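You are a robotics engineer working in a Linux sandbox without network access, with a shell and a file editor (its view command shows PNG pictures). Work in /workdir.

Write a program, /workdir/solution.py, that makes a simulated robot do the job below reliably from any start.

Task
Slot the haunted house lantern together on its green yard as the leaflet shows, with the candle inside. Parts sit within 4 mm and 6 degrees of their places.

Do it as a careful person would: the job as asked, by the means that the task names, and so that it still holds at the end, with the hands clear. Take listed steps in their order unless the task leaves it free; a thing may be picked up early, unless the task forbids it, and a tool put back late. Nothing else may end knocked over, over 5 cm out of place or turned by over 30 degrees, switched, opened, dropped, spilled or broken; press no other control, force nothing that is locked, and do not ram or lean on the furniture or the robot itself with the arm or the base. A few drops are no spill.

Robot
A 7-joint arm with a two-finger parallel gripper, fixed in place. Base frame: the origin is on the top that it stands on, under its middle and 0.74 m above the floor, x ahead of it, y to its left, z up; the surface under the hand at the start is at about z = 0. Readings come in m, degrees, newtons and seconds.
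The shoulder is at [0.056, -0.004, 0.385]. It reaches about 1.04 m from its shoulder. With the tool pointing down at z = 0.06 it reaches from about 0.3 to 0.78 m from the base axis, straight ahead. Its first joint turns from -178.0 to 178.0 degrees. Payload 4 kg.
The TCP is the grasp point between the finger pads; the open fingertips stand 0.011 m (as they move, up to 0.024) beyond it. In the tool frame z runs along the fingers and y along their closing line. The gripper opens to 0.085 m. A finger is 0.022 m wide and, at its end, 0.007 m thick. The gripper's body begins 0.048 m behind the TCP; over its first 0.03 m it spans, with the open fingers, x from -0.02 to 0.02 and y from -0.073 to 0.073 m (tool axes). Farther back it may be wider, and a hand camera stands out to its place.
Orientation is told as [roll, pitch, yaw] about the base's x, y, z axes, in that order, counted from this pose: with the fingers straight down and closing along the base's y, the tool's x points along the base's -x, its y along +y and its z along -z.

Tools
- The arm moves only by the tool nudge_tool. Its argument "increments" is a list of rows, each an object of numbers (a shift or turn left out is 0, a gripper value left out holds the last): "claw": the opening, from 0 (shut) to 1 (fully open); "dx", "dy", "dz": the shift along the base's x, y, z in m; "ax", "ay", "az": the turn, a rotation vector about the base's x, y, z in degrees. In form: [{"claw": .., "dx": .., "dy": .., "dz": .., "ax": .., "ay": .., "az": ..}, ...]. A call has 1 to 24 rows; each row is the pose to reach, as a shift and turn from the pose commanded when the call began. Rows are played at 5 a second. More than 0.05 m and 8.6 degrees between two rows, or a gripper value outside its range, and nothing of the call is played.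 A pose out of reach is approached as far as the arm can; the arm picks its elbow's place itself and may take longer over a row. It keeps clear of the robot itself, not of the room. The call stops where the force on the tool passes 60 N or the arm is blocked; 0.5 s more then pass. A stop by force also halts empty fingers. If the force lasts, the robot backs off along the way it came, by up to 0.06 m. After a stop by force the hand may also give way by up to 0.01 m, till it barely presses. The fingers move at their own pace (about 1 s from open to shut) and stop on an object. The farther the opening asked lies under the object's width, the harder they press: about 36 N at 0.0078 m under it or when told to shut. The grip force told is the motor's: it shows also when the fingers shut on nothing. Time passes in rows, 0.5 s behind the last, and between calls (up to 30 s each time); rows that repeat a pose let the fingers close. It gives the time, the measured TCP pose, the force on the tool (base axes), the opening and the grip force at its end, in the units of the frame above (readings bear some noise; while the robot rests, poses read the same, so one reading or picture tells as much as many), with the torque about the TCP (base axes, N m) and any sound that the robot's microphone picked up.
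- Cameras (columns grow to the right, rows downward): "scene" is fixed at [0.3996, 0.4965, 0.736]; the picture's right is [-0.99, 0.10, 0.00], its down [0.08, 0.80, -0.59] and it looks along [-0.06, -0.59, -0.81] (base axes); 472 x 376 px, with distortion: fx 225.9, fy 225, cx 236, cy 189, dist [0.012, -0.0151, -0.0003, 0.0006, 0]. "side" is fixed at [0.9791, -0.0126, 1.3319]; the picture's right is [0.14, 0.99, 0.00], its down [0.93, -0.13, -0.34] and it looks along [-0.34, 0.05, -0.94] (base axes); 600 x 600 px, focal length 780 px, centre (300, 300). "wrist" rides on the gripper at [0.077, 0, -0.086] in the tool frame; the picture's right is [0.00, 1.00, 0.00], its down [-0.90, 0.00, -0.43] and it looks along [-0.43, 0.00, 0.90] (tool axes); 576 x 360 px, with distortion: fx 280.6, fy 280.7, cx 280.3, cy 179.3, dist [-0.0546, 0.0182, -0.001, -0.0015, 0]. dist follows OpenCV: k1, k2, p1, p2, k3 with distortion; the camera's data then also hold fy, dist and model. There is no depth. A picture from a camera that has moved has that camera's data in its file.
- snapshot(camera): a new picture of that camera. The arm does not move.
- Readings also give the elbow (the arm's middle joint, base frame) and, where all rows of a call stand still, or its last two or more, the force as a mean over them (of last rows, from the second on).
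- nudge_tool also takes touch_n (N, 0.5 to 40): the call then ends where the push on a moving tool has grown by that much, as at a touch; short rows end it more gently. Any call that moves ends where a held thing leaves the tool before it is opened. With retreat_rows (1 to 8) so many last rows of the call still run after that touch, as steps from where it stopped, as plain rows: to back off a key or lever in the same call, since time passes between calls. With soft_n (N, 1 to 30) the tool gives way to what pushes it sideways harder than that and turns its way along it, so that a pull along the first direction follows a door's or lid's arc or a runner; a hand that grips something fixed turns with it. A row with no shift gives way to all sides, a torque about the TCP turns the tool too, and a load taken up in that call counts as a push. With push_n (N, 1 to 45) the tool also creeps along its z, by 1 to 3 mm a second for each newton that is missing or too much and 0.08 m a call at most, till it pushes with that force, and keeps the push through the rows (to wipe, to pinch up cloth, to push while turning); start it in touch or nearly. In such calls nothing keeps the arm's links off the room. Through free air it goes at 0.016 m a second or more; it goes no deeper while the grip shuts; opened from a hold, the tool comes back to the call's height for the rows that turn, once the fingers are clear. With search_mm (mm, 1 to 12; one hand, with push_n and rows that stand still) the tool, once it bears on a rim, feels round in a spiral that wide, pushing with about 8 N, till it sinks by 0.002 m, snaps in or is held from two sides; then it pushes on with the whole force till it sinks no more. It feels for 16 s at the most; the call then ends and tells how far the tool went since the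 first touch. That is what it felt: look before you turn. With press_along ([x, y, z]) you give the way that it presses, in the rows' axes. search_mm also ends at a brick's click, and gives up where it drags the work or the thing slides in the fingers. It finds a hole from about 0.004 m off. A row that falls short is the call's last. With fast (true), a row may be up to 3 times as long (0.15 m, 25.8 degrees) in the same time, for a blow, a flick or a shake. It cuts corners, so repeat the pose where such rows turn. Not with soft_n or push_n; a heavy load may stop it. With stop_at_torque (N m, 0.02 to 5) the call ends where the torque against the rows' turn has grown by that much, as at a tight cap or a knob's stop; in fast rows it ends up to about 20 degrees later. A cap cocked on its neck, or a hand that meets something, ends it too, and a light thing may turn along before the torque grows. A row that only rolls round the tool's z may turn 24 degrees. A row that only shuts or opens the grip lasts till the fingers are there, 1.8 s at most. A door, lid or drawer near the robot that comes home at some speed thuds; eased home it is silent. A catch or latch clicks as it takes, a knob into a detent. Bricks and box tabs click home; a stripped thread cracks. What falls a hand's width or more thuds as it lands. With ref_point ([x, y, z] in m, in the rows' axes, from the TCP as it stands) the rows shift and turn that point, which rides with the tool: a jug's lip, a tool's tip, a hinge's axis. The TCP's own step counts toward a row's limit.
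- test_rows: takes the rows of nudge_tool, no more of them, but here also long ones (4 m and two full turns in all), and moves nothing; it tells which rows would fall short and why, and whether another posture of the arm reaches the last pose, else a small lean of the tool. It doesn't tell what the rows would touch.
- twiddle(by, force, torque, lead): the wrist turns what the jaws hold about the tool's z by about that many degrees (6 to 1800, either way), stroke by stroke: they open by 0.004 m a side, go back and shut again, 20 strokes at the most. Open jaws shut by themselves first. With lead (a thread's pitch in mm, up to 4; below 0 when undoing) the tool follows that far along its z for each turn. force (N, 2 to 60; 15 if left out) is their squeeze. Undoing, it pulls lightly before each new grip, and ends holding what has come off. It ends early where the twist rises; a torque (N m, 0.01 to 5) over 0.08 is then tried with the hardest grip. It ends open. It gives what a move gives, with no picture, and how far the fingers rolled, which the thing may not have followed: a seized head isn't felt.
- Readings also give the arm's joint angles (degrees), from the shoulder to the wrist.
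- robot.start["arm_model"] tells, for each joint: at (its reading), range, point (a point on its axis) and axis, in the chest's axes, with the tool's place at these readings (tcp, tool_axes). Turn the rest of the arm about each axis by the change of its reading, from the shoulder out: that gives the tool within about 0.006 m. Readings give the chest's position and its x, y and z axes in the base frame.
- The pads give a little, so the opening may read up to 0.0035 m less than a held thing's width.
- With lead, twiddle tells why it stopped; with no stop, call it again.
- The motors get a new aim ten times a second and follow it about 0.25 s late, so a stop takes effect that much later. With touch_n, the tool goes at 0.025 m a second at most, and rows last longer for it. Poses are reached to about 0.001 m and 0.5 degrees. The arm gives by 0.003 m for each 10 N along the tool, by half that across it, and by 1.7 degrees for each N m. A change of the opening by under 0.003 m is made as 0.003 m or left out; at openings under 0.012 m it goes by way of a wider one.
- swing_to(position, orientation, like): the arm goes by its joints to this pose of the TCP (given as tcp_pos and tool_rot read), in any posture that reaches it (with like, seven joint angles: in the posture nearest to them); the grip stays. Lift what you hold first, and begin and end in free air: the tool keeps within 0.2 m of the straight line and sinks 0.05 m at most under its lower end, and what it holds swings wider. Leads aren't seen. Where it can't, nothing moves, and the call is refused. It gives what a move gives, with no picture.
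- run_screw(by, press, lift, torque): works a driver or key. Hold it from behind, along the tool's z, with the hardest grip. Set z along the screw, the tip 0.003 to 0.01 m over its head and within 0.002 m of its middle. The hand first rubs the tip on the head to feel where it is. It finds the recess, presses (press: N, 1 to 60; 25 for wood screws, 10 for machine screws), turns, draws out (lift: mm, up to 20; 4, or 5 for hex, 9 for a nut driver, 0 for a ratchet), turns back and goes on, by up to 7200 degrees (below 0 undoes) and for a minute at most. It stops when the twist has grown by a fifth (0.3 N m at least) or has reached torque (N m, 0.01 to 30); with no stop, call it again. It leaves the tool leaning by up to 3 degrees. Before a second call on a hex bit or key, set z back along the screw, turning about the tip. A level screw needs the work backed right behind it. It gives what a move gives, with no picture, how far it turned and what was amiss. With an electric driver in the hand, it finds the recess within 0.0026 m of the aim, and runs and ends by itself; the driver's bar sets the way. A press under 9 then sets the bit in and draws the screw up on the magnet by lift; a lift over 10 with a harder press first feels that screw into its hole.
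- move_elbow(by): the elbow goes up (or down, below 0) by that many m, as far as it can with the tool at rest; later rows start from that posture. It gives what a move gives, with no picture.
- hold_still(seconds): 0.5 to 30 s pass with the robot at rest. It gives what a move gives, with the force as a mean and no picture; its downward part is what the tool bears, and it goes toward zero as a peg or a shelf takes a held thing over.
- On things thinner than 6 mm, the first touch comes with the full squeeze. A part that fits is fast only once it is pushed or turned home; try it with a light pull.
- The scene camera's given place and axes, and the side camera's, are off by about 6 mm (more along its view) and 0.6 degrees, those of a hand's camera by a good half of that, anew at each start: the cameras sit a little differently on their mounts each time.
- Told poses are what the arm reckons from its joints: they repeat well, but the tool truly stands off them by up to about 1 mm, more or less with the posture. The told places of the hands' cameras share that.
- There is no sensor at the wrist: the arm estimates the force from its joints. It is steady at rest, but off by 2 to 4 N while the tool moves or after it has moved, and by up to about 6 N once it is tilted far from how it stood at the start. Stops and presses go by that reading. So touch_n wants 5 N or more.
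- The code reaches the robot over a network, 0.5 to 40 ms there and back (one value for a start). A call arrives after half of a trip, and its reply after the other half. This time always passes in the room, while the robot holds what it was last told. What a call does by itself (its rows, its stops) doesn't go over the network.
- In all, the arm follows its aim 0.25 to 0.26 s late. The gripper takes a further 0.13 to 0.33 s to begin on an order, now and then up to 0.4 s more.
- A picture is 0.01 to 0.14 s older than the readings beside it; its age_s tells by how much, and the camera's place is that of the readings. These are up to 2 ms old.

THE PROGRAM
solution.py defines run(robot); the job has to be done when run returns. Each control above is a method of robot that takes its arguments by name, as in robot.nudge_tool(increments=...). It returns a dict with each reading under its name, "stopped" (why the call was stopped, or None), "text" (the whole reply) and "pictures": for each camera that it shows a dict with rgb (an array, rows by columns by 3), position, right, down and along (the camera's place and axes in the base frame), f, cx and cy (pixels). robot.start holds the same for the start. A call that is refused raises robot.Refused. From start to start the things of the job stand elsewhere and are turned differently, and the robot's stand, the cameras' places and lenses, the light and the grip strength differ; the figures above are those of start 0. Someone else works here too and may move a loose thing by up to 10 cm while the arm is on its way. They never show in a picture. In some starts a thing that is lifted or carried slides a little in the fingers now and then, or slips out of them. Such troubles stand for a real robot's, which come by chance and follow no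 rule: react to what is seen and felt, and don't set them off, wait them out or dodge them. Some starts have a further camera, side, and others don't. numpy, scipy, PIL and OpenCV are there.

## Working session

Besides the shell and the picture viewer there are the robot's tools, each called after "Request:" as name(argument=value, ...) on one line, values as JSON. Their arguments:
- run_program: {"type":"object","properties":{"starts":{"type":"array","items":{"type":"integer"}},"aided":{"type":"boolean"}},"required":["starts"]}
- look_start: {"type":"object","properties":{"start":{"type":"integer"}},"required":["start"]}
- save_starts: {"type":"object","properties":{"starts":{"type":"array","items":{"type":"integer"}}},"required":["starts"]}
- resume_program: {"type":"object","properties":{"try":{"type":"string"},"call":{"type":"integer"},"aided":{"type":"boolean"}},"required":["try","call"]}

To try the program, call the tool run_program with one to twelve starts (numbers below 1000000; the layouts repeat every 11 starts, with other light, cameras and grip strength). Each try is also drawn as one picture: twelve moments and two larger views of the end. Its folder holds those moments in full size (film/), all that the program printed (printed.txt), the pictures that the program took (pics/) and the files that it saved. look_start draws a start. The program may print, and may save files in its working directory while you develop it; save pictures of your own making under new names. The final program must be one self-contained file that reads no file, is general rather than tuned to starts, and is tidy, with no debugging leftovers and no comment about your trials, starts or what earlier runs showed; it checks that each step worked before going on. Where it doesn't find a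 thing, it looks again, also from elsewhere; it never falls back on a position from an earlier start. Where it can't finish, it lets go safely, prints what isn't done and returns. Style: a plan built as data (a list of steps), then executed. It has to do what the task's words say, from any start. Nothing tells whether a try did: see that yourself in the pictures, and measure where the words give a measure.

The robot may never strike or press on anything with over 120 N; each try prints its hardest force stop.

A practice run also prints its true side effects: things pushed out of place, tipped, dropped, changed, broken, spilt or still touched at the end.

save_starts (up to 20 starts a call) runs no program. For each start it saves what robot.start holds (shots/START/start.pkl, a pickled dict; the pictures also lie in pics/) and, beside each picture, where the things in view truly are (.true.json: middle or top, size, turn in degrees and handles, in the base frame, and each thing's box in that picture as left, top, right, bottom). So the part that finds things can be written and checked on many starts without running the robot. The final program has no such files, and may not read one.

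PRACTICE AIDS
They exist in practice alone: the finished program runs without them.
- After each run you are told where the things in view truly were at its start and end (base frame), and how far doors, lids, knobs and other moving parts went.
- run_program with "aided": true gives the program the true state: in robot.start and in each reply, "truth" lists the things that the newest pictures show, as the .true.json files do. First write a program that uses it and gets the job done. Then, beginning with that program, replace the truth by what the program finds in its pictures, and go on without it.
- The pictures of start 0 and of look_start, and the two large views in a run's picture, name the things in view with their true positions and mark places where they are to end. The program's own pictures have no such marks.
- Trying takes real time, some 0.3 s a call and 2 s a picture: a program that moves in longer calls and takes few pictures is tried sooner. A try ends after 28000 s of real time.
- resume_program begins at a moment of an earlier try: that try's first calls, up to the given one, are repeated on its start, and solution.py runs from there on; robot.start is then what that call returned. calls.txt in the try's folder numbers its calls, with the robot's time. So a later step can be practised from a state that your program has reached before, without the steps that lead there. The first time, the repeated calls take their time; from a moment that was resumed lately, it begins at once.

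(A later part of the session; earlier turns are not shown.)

```bash
cd /workdir; ls; wc -l src/*.py dev/*.py; cat build.sh; cat src/p1_shapes.py src/p2_kit.py
```

```text
build.sh
dev
pics
runs
shots
solution.py
src
start0
v
   244 src/p1_shapes.py
   124 src/p2_kit.py
   358 src/p3_vision.py
   138 src/p4_arm.py
   191 src/p5_room.py
   393 src/p6_job.py
    93 dev/base.py
    15 dev/cal1.py
    94 dev/cal2.py
    45 dev/ex2.py
    63 dev/ex3.py
    42 dev/fake.py
    20 dev/held.py
    60 dev/hf.py
    73 dev/hf2.py
    24 dev/hf3.py
    17 dev/lay.py
    18 dev/lay2.py
    56 dev/lib.py
    15 dev/mkheld.py
     7 dev/o2.py
    21 dev/outl.py
    24 dev/rebuild.py
    34 dev/rec.py
    11 dev/sheet.py
    26 dev/states.py
    20 dev/t1.py
    19 dev/t10.py
    20 dev/t11.py
    15 dev/t12.py
    10 dev/t13.py
    28 dev/t14.py
    45 dev/t15.py
     9 dev/t16.py
    18 dev/t17.py
    10 dev/t18.py
    18 dev/t19.py
     3 dev/t2.py
     8 dev/t20.py
    13 dev/t21.py
     9 dev/t22.py
    15 dev/t23.py
    31 dev/t3.py
    17 dev/t4.py
    11 dev/t5.py
    19 dev/t6.py
    15 dev/t7.py
    19 dev/t8.py
    10 dev/t9.py
   132 dev/tail.py
    31 dev/tools.py
  2751 total
#!/bin/bash
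cd /workdir
if [ "$1" = final ]; then cat src/p*.py > solution.py; else cat src/p*.py dev/tail.py $1 > solution.py; fi
python3 -c "import ast;ast.parse(open('solution.py').read())" && wc -l solution.py
"""Slots the haunted house lantern together on its yard, in the order of the leaflet.

All lengths are in millimetres and all angles in degrees; poses are 4 x 4 matrices.
Things are found by fitting the kit's shapes to the edges in the hand camera's pictures.
"""
import contextlib
import functools
import itertools
import operator
from collections import namedtuple

import cv2
import numpy as np
from scipy.spatial.transform import Rotation


# ---------------------------------------------------------------- poses

def at(x=0.0, y=0.0, z=0.0, yaw=0.0):
    pose = turned(0, 0, yaw)
    pose[:3, 3] = x, y, z
    return pose


def turned(ax=0.0, ay=0.0, az=0.0):
    pose = np.eye(4)
    pose[:3, :3] = Rotation.from_rotvec([ax, ay, az], degrees=True).as_matrix()
    return pose


def twisted(twist):
    """The pose for a shift (first three numbers) and a rotation vector (last three), or the poses for rows of them."""
    twist = np.array(twist, float)
    pose = np.tile(np.eye(4), twist.shape[:-1] + (1, 1))
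    pose[..., :3, :3], pose[..., :3, 3] = Rotation.from_rotvec(twist[..., 3:], degrees=True).as_matrix(), twist[..., :3]
    return pose


def twist_of(pose):
    return np.r_[pose[:3, 3], Rotation.from_matrix(pose[:3, :3]).as_rotvec(degrees=True)]


def carry(pose, points):
    return np.asarray(points, float) @ pose[:3, :3].T + pose[:3, 3]


def heading(pose):
    """The turn about the vertical, read off the y axis."""
    return np.degrees(np.arctan2(-pose[0, 1], pose[1, 1]))


def wrapped(angle, period=360.0):
    return (angle + period / 2) % period - period / 2


def unit(vectors):
    return vectors / np.maximum(np.linalg.norm(vectors, axis=-1, keepdims=True), 1e-9)


def norm(vector):
    return float(np.linalg.norm(vector))


def cheapest(options, extra):
    """The least costly of the (cost, choice) pairs once their extra cost, worked out only as needed, is added."""
    best = (np.inf, None)
    for cost, choice in sorted(options, key=FIRST):
        if cost >= best[0]:
            break
        best = min(best, (cost + extra(choice), choice), key=FIRST)
    return best


inv = np.linalg.inv
FIRST = operator.itemgetter(0)
DOWN = turned(0, 180, 0)


# ---------------------------------------------------------------- shapes

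def rectangle(x, y, width, height):
    return np.array([(-1, -1), (1, -1), (1, 1), (-1, 1)]) * (width / 2, height / 2) + (x, y)


def arc(x, y, rx, ry, first=0, last=345, count=24):
    angles = np.radians(np.linspace(first, last, count))
    return np.c_[x + rx * np.cos(angles), y + ry * np.sin(angles)]


def rounded(width, height, radius):
    corners = rectangle(0, 0, width - 2 * radius, height - 2 * radius)
    return np.vstack([arc(x, y, radius, radius, 180 + 90 * i, 270 + 90 * i, 5) for i, (x, y) in enumerate(corners)])


def arch(x, half, foot, spring):
    return np.vstack([[(x - half, foot), (x + half, foot)], arc(x, spring, half, half, 0, 180, 7)])


def mirrored(half):
    """A whole outline from its right half, given from the bottom to the top."""
    return np.array(half + [(-x, z) for x, z in half[::-1] if x], float)


class Solid:
    """An outline with holes, drawn out from low to high along one axis and shrinking to taper at the top."""
    GRAIN, RIM = 0.25, 30.0

    def __init__(self, colour, outline, low, high, holes=(), marks=(), axis="z", taper=(1, 1)):
        self.colour, self.low, self.high, self.taper = colour, low, high, np.array(taper, float)
        self.loops = [np.array(outline, float)] + [np.array(hole, float)[::-1] for hole in holes]
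        self.marks = [np.array(mark, float) for mark in marks]
        self.frame = {"z": np.eye(4), "y": turned(90, 0, 0), "x": turned(0, 0, 90) @ turned(90, 0, 0)}[axis]
        self.corner = self.loops[0].min(0) - self.RIM
        ends = carry(self.frame, [np.r_[self.loops[0].min(0), low], np.r_[self.loops[0].max(0), high]])
        self.box = np.array([ends.min(0), ends.max(0)])

    def field(self):
        width, height = ((self.loops[0].max(0) + self.RIM - self.corner) / self.GRAIN).astype(int) + 1
        mask = np.zeros((height, width), np.uint8)
        cv2.fillPoly(mask, [np.round((loop - self.corner) / self.GRAIN).astype(np.int32) for loop in self.loops], 1)
        outside, inside = (cv2.distanceTransform(m, cv2.DIST_L2, 5) for m in (1 - mask, mask))
        return (outside - np.maximum(inside - 1, 0)) * self.GRAIN

    def pierced(self):
        """The solid with its marks cut out."""
        return Solid(self.colour, self.loops[0], self.low, self.high, self.marks)

    def scale(self, level):
        share = np.clip((np.asarray(level) - self.low) / (self.high - self.low), 0, 1)
        return 1 + share[..., None] * (self.taper - 1)

    def distance(self, points):
        """How far the points are from the solid, roughly; below zero inside it."""
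        local = points @ self.frame[:3, :3]
        scale = self.scale(local[..., 2])
        cell = (local[..., :2] / scale - self.corner) / self.GRAIN
        near = np.clip(np.round(cell), 0, np.array(self.field.shape[::-1]) - 1).astype(int)
        beyond = np.maximum(np.linalg.norm(cell - near, axis=-1) - 1, 0) * self.GRAIN
        across = (self.field[near[..., 1], near[..., 0]] + beyond) * scale.min(-1) * (1 if self.taper[0] == 1 else 0.7)
        along = np.maximum(self.low - local[..., 2], local[..., 2] - self.high)
        return np.where((across > 0) & (along > 0), np.hypot(across, along), np.maximum(across, along))

    def lifted(self, loop, level):
        return np.c_[loop * self.scale(level), np.full(len(loop), level)]

    def edges(self, spacing):
        """Rows of point, direction and the normals of the two faces that meet there, each as long as its face."""
        up, lines = np.array([0, 0, np.ptp(self.loops[0], axis=0).min()]), []
        for loop in self.loops:
            foot, head = self.lifted(loop, self.low), self.lifted(loop, self.high)
            runs, rises = np.roll(foot, -1, 0) - foot, head - foot
            for i, side in enumerate(np.cross(runs, rises)):
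                after = (i + 1) % len(loop)
                lines += [(ring[i], ring[after], side / norm(runs[i]), cap) for ring, cap in ((foot, -up), (head, up))]
                if np.cross(runs[i - 1], runs[i])[2] > 0:
                    lines.append((foot[i], head[i], np.cross(runs[i - 1], unit(rises[i])), side / norm(rises[i])))
        for mark in self.marks:
            ring = np.c_[mark, np.full(len(mark), self.high)]
            lines += [(a, b, up, up) for a, b in zip(ring, np.roll(ring, -1, 0))]
        rows = []
        for a, b, one, other in lines:
            count = max(int(round(norm(b - a) / spacing)), 2 if norm(b - a) > 5.5 else 1)
            rows += [(a + (b - a) * (i + 1) / (count + 1), unit(b - a), one, other) for i in range(count)]
        return np.array(rows) @ self.frame[:3, :3].T

    def skin(self, spacing):
        """Points all over the surface."""
        low, high = self.loops[0].min(0), self.loops[0].max(0)
        grid = np.array(list(itertools.product(*(np.arange(a + min(spacing, b - a) / 2, b, spacing)
                                                 for a, b in zip(low, high)))))
        cell = np.round((grid - self.corner) / self.GRAIN).astype(int)
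        grid = grid[self.field[cell[:, 1], cell[:, 0]] < 0]
        rim = np.vstack([np.linspace(a, b, int(norm(b - a) / spacing) + 1, endpoint=False)
                         for a, b in zip(self.loops[0], np.roll(self.loops[0], -1, 0))])
        levels = np.linspace(self.low, self.high, int((self.high - self.low) / spacing) + 2)
        points = [self.lifted(grid, self.low), self.lifted(grid, self.high)] + [self.lifted(rim, z) for z in levels]
        return carry(self.frame, np.vstack(points))


class Shape:
    """A rigid thing made of solids."""

    def __init__(self, solids, spacing=2.5):
        self.solids, self.spacing = solids, spacing
        boxes = np.vstack([solid.box for solid in solids])
        self.box = np.array([boxes.min(0), boxes.max(0)])

    def edges(self):
        return np.vstack([solid.edges(self.spacing) for solid in self.solids])

    def skin(self):
        return np.vstack([solid.skin(7.0) for solid in self.solids])

    def distance(self, points):
        return np.min([solid.distance(points) for solid in self.solids], 0)

    def hides(self, eye, points, margin=-0.4):
        """Which of the points the shape hides from the eye, both given in the shape's frame."""
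        hidden, rays = np.zeros(len(points), bool), points - eye
        rays = np.where(np.abs(rays) < 1e-6, 1e-6, rays)
        for solid in self.solids:
            ends = (solid.box[:, None] + np.array([-margin, margin])[:, None, None] - eye) / rays
            enter, leave = np.maximum(ends.min(0).max(1), 0), np.minimum(ends.max(0).min(1), 1)
            hit = np.flatnonzero((enter < leave) & ~hidden)
            if len(hit):
                shares = np.linspace(enter[hit], leave[hit], 18)[1:-1]
                hidden[hit] = (solid.distance(eye + shares[..., None] * rays[hit]) < margin).any(0)
        return hidden


def block(colour, xs, ys, zs):
    return Solid(colour, rectangle(np.mean(xs), np.mean(ys), xs[1] - xs[0], ys[1] - ys[0]), *zs)


def fingertip(opening):
    """How far the fingertips stand beyond the TCP."""
    return float(np.sqrt(57 ** 2 - (opening / 2 - 5.5) ** 2)) - 33


@functools.cache
def hand_shape(opening):
    """The gripper in the tool frame, for a whole number of millimetres between the pads."""
    half, tip, share = opening / 2, fingertip(opening), opening / 85
    linkage = [(half + 1, tip - 40), (7, -56), (7, -96), (42, -96), (62 + 9 * share, -76 - 17 * share),
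               (62 + 9 * share, -64 - 16 * share), (half + 31, tip - 43), (half + 15, tip - 36)]
    solids = [block("black", (-20, 20), (-30, 30), (-105, -49)),
              Solid("black", arc(0, 0, 38, 38, 0, 330, 12), -170, -104),
              Solid("white", arc(0, 0, 46, 46, 0, 330, 12), -260, -170),
              block("black", (-55, -30), (-17, 17), (-121, -85))]
    for side in (1, -1):
        solids += [block("black", (-11, 11), sorted((side * half, side * (half + 7))), (tip - 38, tip)),
                   block("black", (-9, 9), sorted((side * (half + 7), side * (half + 14))), (tip - 40, tip - 5)),
                   Solid("black", [(side * y, z) for y, z in linkage[::side]], -17, 17, axis="x")]
    return Shape(solids)


CAMERA_HOUSING = Shape([block("black", (63, 99), (-22, 22), (-117, -82)),
                        block("black", (37, 63), (-6, 6), (-127, -105)),
                        block("white", (37, 83), (-45, 45), (-168, -137))])


# ---------------------------------------------------------------- the kit

THICK, TAB, PLAY = 6.0, 15.0, 0.7

# shape: in a frame whose origin lies on the face that the part rests on when it is seated
# sink: how far it reaches below that face; tab: the width of a plate's tab
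# grip: the height at which the pads take it; width: how thick it is there
# pinches: the middle (x, z) and the width of each pair of edges by which a plate can be taken where it lies
Kind = namedtuple("Kind", "shape sink tab grip width pinches")


def plate(colour, outline, tab, grip, pinches, holes=()):
    solids = [Solid(colour, outline, -THICK / 2, THICK / 2, holes, axis="y"),
              Solid("wood", mirrored([(tab / 2 - 1.2, -TAB), (tab / 2, 1.2 - TAB), (tab / 2, 0)]),
                    -THICK / 2, THICK / 2, axis="y")]
    return Kind(Shape(solids), TAB, tab, grip, THICK, pinches)


def slot(x, y, tab, yaw=0):
    return rectangle(x, y, *(tab + PLAY, THICK + PLAY)[::-1 if yaw else 1])


def disc(radius, count=48):
    return arc(0, 0, radius, radius, 0, 360 - 360 / count, count)


KINDS = {
    "round-window wall": plate("purple", rectangle(0, 42.5, 96, 85), 60, 70, [(30, 52, 36), (-30, 52, 36)],
                               [disc(14, 24) + (0, 52)]),
    "door wall": plate("purple", rectangle(0, 42.5, 96, 85), 60, 70, [(0, 57, 42), (29.5, 25, 37), (-29.5, 25, 37)],
                       [arch(0, 11, 7, 39), arch(-29, 8, 45, 67), arch(29, 8, 45, 67)]),
    "narrow wall": plate("purple", rectangle(0, 42.5, 64, 85), 40, 70, [(0, 70, 64), (0, 40, 64)],
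                         [rectangle(x, z, 9.5, 12) for x in (-6.25, 6.25) for z in (45, 60)]),
    "bat": plate("black", mirrored([(8.6, 0), (4.5, 15), (13, 22), (20, 17), (26.3, 26.3), (36, 22), (32.6, 36.7),
                                    (20, 45), (13.4, 35), (6.4, 34.2), (5.8, 45), (2.4, 39.2)]), 12, 30, [(0, 25, 72)]),
    "tree": plate("black", mirrored([(13, 0), (7.2, 24.6), (7.5, 32), (21.7, 49), (29, 74.7), (26, 76.4), (16, 53.7),
                                     (6.5, 44), (5.2, 65.7), (14.7, 81), (17, 101.5), (13.6, 102), (9.8, 85.3),
                                     (4.5, 76.5), (1.8, 113.5)]), 18, 85, [(0, 73, 58), (0, 24, 16)]),
    "gravestone": plate("grey", arch(0, 17, 0, 29), 24, 30, [(0, 24, 34)]),
    "fence": plate("white", mirrored([(39, 0), (39, 8), (36, 8), (36, 21), (39, 21), (39, 27), (36, 27), (36, 34),
                                      (31.5, 43), (27, 34), (27, 27), (15, 27), (15, 34), (10.5, 43), (6, 34),
                                      (6, 27)]), 50, 28, [(0, 24, 78)],
                   [rectangle(x, 14.5, 12, 13) for x in (-21, 0, 21)]),
    "candle": Kind(Shape([Solid("cream", disc(18), -16, 25), Solid("cream", disc(18), 25, 26, taper=(0.945, 0.945)),
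                          Solid("flame", disc(3.5, 16), 33, 44, taper=(0.2, 0.2))]), 16, 0, 22, 36, []),
    "roof": Kind(Shape([Solid("black", rectangle(0, 0, 82, 64), -8, 0),
                        Solid("black", rectangle(0, 0, 112, 94), 0, 36, taper=(0.25, 0.3)),
                        Solid("orange", rectangle(0, 0, 28, 28), 36, 72, marks=[slot(0, 0, 12)])]), 8, 0, 60, 28, []),
}
CHIMNEY_TOP = 72.0

YARD_TOP, BOARD_TOP, WALL_HEIGHT = 22.0, 20.0, 85.0
YARD_SLOTS = [(0, 71, 60, 0), (0, -1, 60, 0), (-45, 35, 40, 90), (45, 35, 40, 90), (92, 40, 18, 0), (-94, 50, 24, 0),
              (-88, -15, 24, 0), (-70, -78, 50, 0), (70, -78, 50, 0)]
YARD_STONES = [arc(x, y, 14, 9) for x, y in ((0, -20), (4, -41), (-2, -62), (1, -83))]
YARD = Shape([Solid("green", rounded(250, 190, 11), -YARD_TOP, 0,
                    marks=[slot(*s) for s in YARD_SLOTS] + [disc(18.6, 36) + (0, 35)] + YARD_STONES)], 4.0)

# How the kit comes: the kind and place of what each board holds.
PACKING = {
    "parts board": [("round-window wall", 54.7, 96), ("narrow wall", -60.3, 96), ("door wall", 54.7, 32),
                    ("fence", -60.3, 32), ("bat", 54.7, -32), ("gravestone", -60.3, -32), ("fence", 54.7, -96)],
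    "fittings board": [("tree", 59.7, 96), ("narrow wall", 59.7, 30), ("gravestone", 59.7, -35),
                       ("candle", -55, -75), ("roof", -50.3, 60)],
}
SLOTS = {name: [(x, y, KINDS[kind].tab, 0) for kind, x, y in items if KINDS[kind].tab]
         for name, items in PACKING.items()} | {"yard": YARD_SLOTS}
BOARDS = {name: Shape([Solid("wood", rounded(230, 260, 6), -BOARD_TOP, 0, marks=[slot(*s) for s in SLOTS[name]])], 4.0)
          for name in PACKING}

# The leaflet's steps: which kind of part goes onto what, and where.
Step = namedtuple("Step", "number kind onto x y z yaw")
PLAN = [
    Step(2, "candle", "yard", 0, 35, 0, 0),
    Step(3, "round-window wall", "yard", 0, 71, 0, 0),
    Step(4, "narrow wall", "yard", -45, 35, 0, 90),
    Step(4, "narrow wall", "yard", 45, 35, 0, 90),
    Step(5, "door wall", "yard", 0, -1, 0, 0),
    Step(6, "roof", "yard", 0, 35, WALL_HEIGHT, 0),
    Step(7, "bat", "roof", 0, 0, CHIMNEY_TOP, 0),
    Step(8, "tree", "yard", 92, 40, 0, 0),
    Step(9, "gravestone", "yard", -94, 50, 0, 0),
    Step(9, "gravestone", "yard", -88, -15, 0, 0),
    Step(10, "fence", "yard", -70, -78, 0, 0),
    Step(10, "fence", "yard", 70, -78, 0, 0),
]


class Body:
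    """A thing in the room. Its place is told relative to what it rides on, if anything."""

    def __init__(self, name, shape, local=None, parent=None):
        self.name, self.shape, self.local, self.parent = name, shape, local, parent
        self.loose = False

    @property
    def pose(self):
        return self.local if self.parent is None else self.parent.pose @ self.local

    @pose.setter
    def pose(self, pose):
        self.local = pose if self.parent is None else inv(self.parent.pose) @ pose

    @property
    def edges(self):
        return self.shape.edges @ self.pose[:3, :3].T + np.outer([1, 0, 0, 0], self.pose[:3, 3])

    @property
    def middle(self):
        return carry(self.pose, self.shape.box.mean(0))

    @property
    def axes(self):
        """The frame at the body's middle that has the base's axes, as seen from the body."""
        return inv(self.pose) @ at(*self.middle)

    def ride(self, parent):
        pose, self.parent = self.pose, parent
        self.pose = pose

    def rides_on(self, other):
        return self is other or (self.parent is not None and not self.loose and self.parent.rides_on(other))
```

```bash
cd /workdir; cat src/p3_vision.py
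```

```text
# ---------------------------------------------------------------- pictures

DIRECTIONS = 8
# For each paint: its shares of red, green and blue, how far they may be off, and its range of brightness.
PAINTS = {
    "green": ((0.32, 0.46, 0.22), 0.08, 25, 130), "wood": ((0.39, 0.34, 0.27), 0.05, 50, 170),
    "purple": ((0.34, 0.19, 0.47), 0.13, 15, 110), "orange": ((0.57, 0.29, 0.14), 0.14, 25, 140),
    "black": ((0.35, 0.32, 0.33), 0.16, -10, 48), "grey": ((0.35, 0.33, 0.32), 0.08, 40, 100),
    "white": ((0.35, 0.33, 0.32), 0.08, 75, 300), "cream": ((0.37, 0.34, 0.29), 0.08, 75, 300),
    "flame": ((0.45, 0.34, 0.21), 0.12, 50, 220),
}
Outline = namedtuple("Outline", "points pixels normals lines")


def told_pose(picture):
    pose = np.eye(4)
    pose[:3, :3] = Rotation.from_matrix(np.array([picture[k] for k in ("right", "down", "along")]).T).as_matrix()
    pose[:3, 3] = 1000 * np.asarray(picture["position"])
    return pose


def sample(image, pixels, how=cv2.INTER_LINEAR):
    """The image's values at a two-dimensional array of pixels; zero outside it."""
    return cv2.remap(image, np.ascontiguousarray(pixels, np.float32), None, how)


def ramp(value, low, high):
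    return np.clip((value - low) / (high - low), 0, 1)


def rarity(line):
    """Weights by which a few short edges hold their own against long ones that run another way."""
    return ((line.normals @ line.normals.T) ** 8).sum(1) ** -0.5


def balanced(rgb):
    """The picture with its greys made neutral and of a set brightness."""
    flat, gain = cv2.blur(rgb, (5, 5))[::4, ::4].reshape(-1, 3), np.ones(3)
    flat = flat[flat.mean(1) > 0.3 * np.percentile(flat.mean(1), 90)]
    level = np.percentile(flat.mean(1), 80)
    for spread in (0.25, 0.12):
        greys = flat[np.ptp(flat * gain, axis=1) < spread * (flat * gain).max(1)]
        if len(greys) > 200:
            gain = np.median(greys, 0).mean() / np.median(greys, 0)
    return (rgb * gain * 120 / max(level, 10)).astype(np.float32)


class Image:
    """Colours and edges, of a picture or of its projection onto a level."""

    def __init__(self, rgb, grain=None):
        self.rgb, self.size = rgb, np.array(rgb.shape[1::-1])
        channels = rgb @ np.float32([[0.33, 0.7, -0.35], [0.34, -0.7, -0.35], [0.33, 0.0, 0.7]])
        smooth = cv2.GaussianBlur(channels, (0, 0), 0.6)
        self.slope = [cv2.Scharr(smooth, cv2.CV_32F, *order, scale=1 / 32) for order in ((1, 0), (0, 1))]
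        self.grain = grain or max(float(np.percentile(np.linalg.norm(self.slope[0], axis=2), 40)), 0.3)

    def strength(self, contrast):
        return ramp(contrast, 1.6 * self.grain, 3 * self.grain + 3)

    def edge_map(self, direction):
        """How surely each pixel lies on an edge whose normal has that direction."""
        angle = direction * np.pi / DIRECTIONS
        c, s = np.float32(np.cos(angle)), np.float32(np.sin(angle))
        across = np.linalg.norm(c * self.slope[0] + s * self.slope[1], axis=2)
        along = np.linalg.norm(c * self.slope[1] - s * self.slope[0], axis=2)
        peak = across / np.maximum(cv2.dilate(across, np.ones((3, 3), np.uint8)), 1e-3)
        return (self.strength(across - 0.7 * along) * ramp(peak, 0.45, 0.95)).astype(np.float32)

    def edge_maps(self):
        return np.array([self.edge_map(direction) for direction in range(DIRECTIONS)])

    def soft_edge_maps(self):
        return np.array([cv2.GaussianBlur(edges, (0, 0), 0.8) for edges in self.edge_maps])

    def likeness(self, colour):
        """How much each pixel looks like that paint."""
        shares, tolerance, dim, bright = PAINTS[colour]
        level = np.maximum(self.rgb.mean(2), 1)
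        off = np.linalg.norm(self.rgb / (3 * level[..., None]) - np.float32(shares), axis=2)
        return ramp(tolerance - off, 0, tolerance / 2) * ramp(np.minimum(level - dim, bright - level), -8, 8)


class View(Image):
    """A picture with the camera that took it and, for the hand camera, the hand that stands in it."""

    def __init__(self, picture, mount=None, tool=None, opening=0):
        super().__init__(balanced(np.asarray(picture["rgb"], np.float32)[..., :3]))
        self.focal = np.array([picture["f"], picture.get("fy", picture["f"])])
        self.centre = np.array([picture["cx"], picture["cy"]])
        self.lens = np.asarray(picture.get("dist", np.zeros(5)), float)
        self.mount, self.tool, self.told = mount, tool, told_pose(picture)
        self.hand = None if tool is None else Body("hand", hand_shape(int(round(opening))), tool)

    @property
    def camera(self):
        return self.told if self.tool is None else self.tool @ self.mount.pose

    def project(self, points):
        local = carry(inv(self.camera), points)
        x, y = np.moveaxis(np.clip(local[..., :2] / np.maximum(local[..., 2:], 1e-3), -1.6, 1.6), -1, 0)
        k1, k2, p1, p2, k3 = self.lens
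        r2 = x * x + y * y
        gain = 1 + r2 * (k1 + r2 * (k2 + r2 * k3))
        bent = [x * gain + 2 * p1 * x * y + p2 * (r2 + 2 * x * x), y * gain + p1 * (r2 + 2 * y * y) + 2 * p2 * x * y]
        return np.where(local[..., 2:] > 5, np.stack(bent, -1) * self.focal + self.centre, -99)

    def shows(self, points, bodies=(), fingers=1.5):
        """Which points lie in the picture, hidden neither by the hand nor by the bodies."""
        pixels, eye = self.project(points), self.camera[:3, 3]
        seen = ((pixels > 4) & (pixels < self.size - 5)).all(1)
        for body, margin in [(body, -0.4) for body in bodies] + ([(self.hand, fingers)] if self.hand else []):
            back = inv(body.pose)
            seen[seen] = ~body.shape.hides(carry(back, eye), carry(back, points[seen]), margin)
        return seen

    def outline(self, group, bodies, fingers=1.5):
        """The points on the group's edges that this picture should show."""
        rows = np.vstack([body.edges for body in group])
        rays, normals = self.camera[:3, 3] - rows[:, 0], unit(rows[:, 2:])
        facing = np.einsum("nfi,ni->nf", normals, unit(rays))
        breadth = np.einsum("nfi,ni->nf", rows[:, 2:], rays) * self.focal[0] / (rays ** 2).sum(1, keepdims=True)
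        plain = (facing > 0.2) | (breadth > 4)     # the two edges of a narrower face are too easily confused
        bend = (normals[:, 0] * normals[:, 1]).sum(1)
        distinct = np.where((bend < 0.9) | (bend > 0.99999), plain.any(1) & (plain | (breadth < 0.8)).all(1),
                            facing.prod(1) < 0)
        rows = rows[distinct & (np.abs((rows[:, 1] * unit(rays)).sum(1)) < 0.995)]
        rows = rows[self.shows(rows[:, 0], bodies, fingers)]
        pixels = self.project(rows[:, 0])
        along = unit(self.project(rows[:, 0] + 0.2 * rows[:, 1]) - pixels)
        return Outline(rows[:, 0], pixels, along[:, ::-1] * (1, -1), rows[:, 1])

    def rates(self, points, frame):
        """How the points' pixels move for each part of a twist of the frame that they ride on."""
        steps = [frame @ twisted(0.05 * axis) @ inv(frame) for axis in np.eye(6)]
        return np.stack([self.project(carry(step, points)) - self.project(points) for step in steps], -1) / 0.05

    def flattened(self, xs, ys, level):
        """The picture as it would lie on that level, over a grid of places."""
        places = np.stack(np.broadcast_arrays(xs, ys[:, None], level), -1)
        shrink = (xs[1] - xs[0]) * self.focal[0] / norm(places.mean((0, 1)) - self.camera[:3, 3])
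        smooth = cv2.GaussianBlur(self.rgb, (0, 0), max(0.4 * shrink, 0.3))
        pixels = self.project(places)
        inside = ((pixels > 0) & (pixels < self.size - 1)).all(-1)
        inside = cv2.erode(inside.astype(np.uint8), np.ones((5, 5), np.uint8))
        return Image(sample(smooth, pixels), self.grain), inside

    def measure(self, pixels, normals, reach):
        """For each pixel the offset, along its normal, of the likeliest edge within reach, and its strength."""
        steps = np.arange(-reach - 0.5, reach + 0.51, 0.25)
        spots = pixels[:, None] + normals[:, None] * steps[:, None]
        gx, gy = (sample(slope, spots, cv2.INTER_CUBIC) for slope in self.slope)
        nx, ny = normals.T[..., None, None]
        across, along = np.linalg.norm(gx * nx + gy * ny, axis=2), np.linalg.norm(gy * nx - gx * ny, axis=2)
        before, middle, after = across[:, :-4], across[:, 2:-2], across[:, 4:]
        peaks = (middle >= across[:, 1:-3]) & (middle >= across[:, 3:-1]) & (middle > np.maximum(before, after))
        contrast = np.where(peaks, np.maximum(middle - 0.7 * along[:, 2:-2], 0), 0)
        best = (np.sqrt(contrast) / (1 + (steps[2:-2] / reach) ** 2)).argmax(1)
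        a, b, c, found = (values[np.arange(len(best)), best] for values in (before, middle, after, contrast))
        fine = np.clip(0.25 * (c - a) / np.maximum(2 * b - a - c, 1e-3), -0.25, 0.25)
        return steps[2:-2][best] + fine, self.strength(found)

    def support(self, group, bodies, fingers=1.5):
        """The share of the group's outline that the picture bears out, in the direction where that is least."""
        line = self.outline(group, bodies, fingers)
        if len(line.points) < 12:
            return 0.0
        offsets, strength = self.measure(line.pixels, line.normals, 1.5)
        borne = (strength > 0.25) & (np.abs(offsets) < 1.1)
        angles = np.arange(DIRECTIONS) * np.pi / DIRECTIONS
        weights = (line.normals @ np.array([np.cos(angles), np.sin(angles)])) ** 2 + 0.02
        return float(np.min(borne @ weights / weights.sum(0)))

    def agreement(self, body, bodies, fingers=1.5):
        """How much speaks for the body's pose, less what speaks against it."""
        line = self.outline([body], bodies, fingers)
        if not len(line.points):
            return 0.0
        offsets, strength = self.measure(line.pixels, line.normals, 1.5)
        return float((strength * np.exp(-(offsets / 0.8) ** 2) - 0.25) @ rarity(line))


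# ---------------------------------------------------------------- fitting shapes to pictures

def riders(body, bodies):
    return [other for other in bodies if other.rides_on(body)]


def direction_bins(normals):
    return np.round(np.arctan2(normals[..., 1], normals[..., 0]) / np.pi * DIRECTIONS).astype(int) % DIRECTIONS


def align(view, body, bodies, spans, pivot=np.eye(4), fingers=1.5):
    """Moves the body to its best match among the twists within the spans, tried about the pivot."""
    line = view.outline(riders(body, bodies), bodies, fingers)
    if len(line.points) < 8:
        return
    pick = np.unique(np.linspace(0, len(line.points) - 1, 400).astype(int))
    rates, bins = view.rates(line.points[pick], body.pose @ pivot), direction_bins(line.normals[pick])
    speed = np.sqrt(np.mean(np.einsum("ni,nik->nk", line.normals[pick], rates) ** 2, 0))
    counts = np.where(np.array(spans) > 0, np.maximum(np.ceil(np.array(spans) * speed / 1.2), 1), 0)
    while np.prod(2 * counts + 1) > 20000:
        counts[counts.argmax()] -= 1
    grid = np.array(list(itertools.product(*(np.linspace(-s, s, 2 * int(n) + 1) for s, n in zip(spans, counts)))))
    scores = []
    for twists in np.array_split(grid, len(grid) // 2000 + 1):
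        spots = np.round(line.pixels[pick] + np.einsum("nik,gk->gni", rates, twists)).astype(int)
        spots = np.clip(spots, 0, view.size - 1)
        scores.append(view.edge_maps[bins, spots[..., 1], spots[..., 0]].mean(1))
    cost = 0.02 * ((grid / np.maximum(spans, 1e-6)) ** 2).sum(1)
    body.pose = body.pose @ pivot @ twisted(grid[(np.concatenate(scores) - cost).argmax()]) @ inv(pivot)


def refine(views, body, bodies, leeway, pivot=np.eye(4), fingers=1.5, mount=None, reaches=(3, 2, 1.5, 1.5)):
    """Fits the body's pose to the edges in the views, and the camera's mount with it if one is given.

    The leeway says how far each part of a twist about the pivot may be expected to stray from the present pose.
    """
    prior = body.pose
    stiffness = 1 / np.r_[leeway, [10, 10, 20, 1, 1, 1] if mount else [1e-4] * 6] ** 2
    first_mount = mount.pose if mount else None
    for reach in reaches:
        rates, offsets, weights = [np.zeros((0, 12))], [np.zeros(0)], [np.zeros(0)]
        for view in views:
            line = view.outline(riders(body, bodies), bodies, fingers)
            if not len(line.points):
                continue
            moves = [view.rates(line.points, body.pose @ pivot), -view.rates(line.points, view.camera)]
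            offset, strength = view.measure(line.pixels, line.normals, reach)
            rates.append(np.einsum("ni,nik->nk", line.normals, np.concatenate(moves, -1)))
            offsets.append(offset)
            weights.append(strength)
        rates, offsets, weights = np.vstack(rates), np.concatenate(offsets), np.concatenate(weights)
        strayed = np.r_[twist_of(inv(prior @ pivot) @ body.pose @ pivot),
                        twist_of(inv(first_mount) @ mount.pose) if mount else np.zeros(6)]
        step = np.zeros(12)
        for scale in reach * np.array([0.7, 0.5, 0.35, 0.25]):
            weight = weights / (1 + ((offsets - rates @ step) / scale) ** 2) / 0.6 ** 2
            step = np.linalg.solve((rates.T * weight) @ rates + np.diag(stiffness),
                                   rates.T @ (weight * offsets) - stiffness * strayed)
        body.pose = body.pose @ pivot @ twisted(step[:6]) @ inv(pivot)
        if mount:
            mount.pose = mount.pose @ twisted(step[6:])


def best_fit(views, body, bodies, twists, penalty, leeway, pivot, fingers=1.5, count=10):
    """Tries the twists about the pivot and refines the likeliest; returns the best one's score and pose."""
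    before, frame = body.pose, body.pose @ pivot
    moves, scores, fits = frame @ twisted(twists) @ inv(frame), -penalty(twists), []
    for view in views:
        line = view.outline([body], bodies, fingers)
        if len(line.points):
            sums = np.cumsum(rarity(line))
            pick = np.searchsorted(sums, (np.arange(64) + 0.5) / 64 * sums[-1])
            spots = view.project(np.einsum("gij,nj->gni", moves[:, :3, :3], line.points[pick]) + moves[:, None, :3, 3])
            spots = np.clip(np.round(spots).astype(int), 0, view.size - 1)
            found = view.soft_edge_maps[direction_bins(line.normals[pick]), spots[..., 1], spots[..., 0]]
            scores = scores + sums[-1] * found.mean(1)
    for _ in range(count):
        body.pose = moves[scores.argmax()] @ before
        scores[np.linalg.norm(twists - twists[scores.argmax()], axis=1) < 3] = -np.inf
        refine(views, body, bodies, leeway, pivot, fingers, reaches=(2.5, 1.5))
        score = sum(view.agreement(body, bodies, fingers) for view in views)
        fits.append((score - penalty(twist_of(inv(frame) @ body.pose @ pivot)), body.pose))
    body.pose = before
    return max(fits, key=FIRST)


def grid_of(*ranges):
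    """All twists made of the whole numbers in these ranges."""
    return np.array(list(itertools.product(*(range(low, high + 1) for low, high in ranges))), float)


def track(view, part, bodies, felt=False):
    """Follows a held part as it sinks and turns between the pads; tells whether it has done so.

    It lies at least part.sunk lower than as it was taken, and just that much if this has just been felt.
    """
    def penalty(twists):
        drop = twists[..., :3] @ down
        aside, more = np.linalg.norm(twists[..., :3] - drop[..., None] * down, axis=-1), drop - part.sunk
        return 0.3 * ((aside / (1.5 + 0.15 * np.abs(drop))) ** 2 + (twists[..., 4] / (0.6 + 0.6 * np.abs(drop))) ** 2
                      + (more / np.where((more < 0) | felt, 0.7, 16)) ** 2)

    down, before = -view.tool[2, :3], part.local
    pivot = inv(part.taken) @ at(*carry(part.taken, part.shape.box.mean(0)))
    refine([view], part, bodies, (0.3, 0.2, 0.3, 0.1, 0.2, 0.1), pivot, 0.3, reaches=(2.5, 1.5))
    still = view.agreement(part, bodies, 0.3) - penalty(twist_of(inv(part.taken @ pivot) @ part.local @ pivot))
    slides = grid_of((-20, 20), (0, 0), (-3, 35), (0, 0), (-15, 15), (0, 0))
    slides = slides[penalty(slides) < 3]
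    part.local = part.taken
    score, part.pose = best_fit([view], part, bodies, slides, penalty,
                                (2, 0.2, 0.5 if felt else 2, 0.1, 2, 0.1), pivot, 0.3)
    moved = felt or (score > still + 1.3 and norm(twist_of(inv(before @ pivot) @ part.local @ pivot)) > 2)
    if not moved:
        part.local = before
    return moved


def thinned(rows, count):
    return rows[np.unique(np.linspace(0, len(rows) - 1, count).astype(int))] if len(rows) else rows


def signature(group):
    """What the group shows from above: sets of points, each with its paint or with the normals of its edges."""
    painted, rims = {}, []
    for body in group:
        for solid in body.shape.solids:
            points = carry(body.pose, solid.skin(7.0))
            if body.shape.box[1, 2] == 0:
                points = points[points[:, 2] > points[:, 2].max() - 1]
            if body.shape.box[1, 2] == 0 or solid.colour != "wood" or len(group) == 1:
                painted.setdefault(solid.colour, []).append(points)
        rows = body.edges
        rims.append(rows[(np.abs(rows[:, 1, 2]) < 0.2) & (unit(rows[:, 2:])[..., 2].max(1) > 0.6)])
    rims = thinned(np.vstack(rims), 220)
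    return {colour: thinned(np.vstack(points), 40) for colour, points in painted.items()}, rims


def sweep(views, body, bodies, centre, radius, cell, count=4):
    """The likeliest poses of the body within the radius of the centre, at its present height and tilt."""
    paints, rims = signature(riders(body, bodies))
    origin = body.pose[:3, 3] * (1, 1, 0)
    extent = max(np.linalg.norm((points - origin)[:, :2], axis=1).max() for points in [rims[:, 0], *paints.values()])
    inner, border = int(radius / cell), int(extent / cell) + 2
    xs, ys = (centre[i] + cell * np.arange(-inner - border, inner + border + 1) for i in (0, 1))

    @functools.cache
    def flattened(level):
        return [view.flattened(xs, ys, body.pose[2, 3] + level) for view in views]

    @functools.cache
    def evidence(level, cue):
        maps = [inside * (image.likeness(cue) if cue in PAINTS else image.edge_map(cue))
                for image, inside in flattened(level)]
        return cv2.GaussianBlur(np.mean(maps, 0).astype(np.float32), (0, 0), 0.7)

    def votes(points, cues, yaw):
        cells = np.round(carry(at(yaw=yaw), points - origin)[:, :2] / cell).astype(int) + border
        levels = np.round((points[:, 2] - body.pose[2, 3]) / (2 * cell)) * 2 * cell
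        return sum(evidence(level, cue)[j:j + 2 * inner + 1, i:i + 2 * inner + 1]
                   for (i, j), level, cue in zip(cells, levels, cues)) / len(points)

    peaks = []
    for yaw in np.linspace(0, 360, int(np.clip(4 * extent / cell, 36, 120)), endpoint=False):
        normals = carry(at(yaw=yaw + 90), rims[:, 1])
        score = votes(rims[:, 0], direction_bins(normals), yaw)
        score += 0.6 * np.mean([votes(points, [colour] * len(points), yaw) for colour, points in paints.items()], 0)
        row, column = np.unravel_index(score.argmax(), score.shape)
        peaks.append((score.max(), at(xs[border + column], ys[border + row], 0, yaw) @ at(*-origin) @ body.pose))
    best = []
    for score, pose in sorted(peaks, key=FIRST, reverse=True):
        if all(norm(twist_of(inv(pose) @ other)) > 20 for _, other in best):
            best.append((score, pose))
    return best[:count]
```

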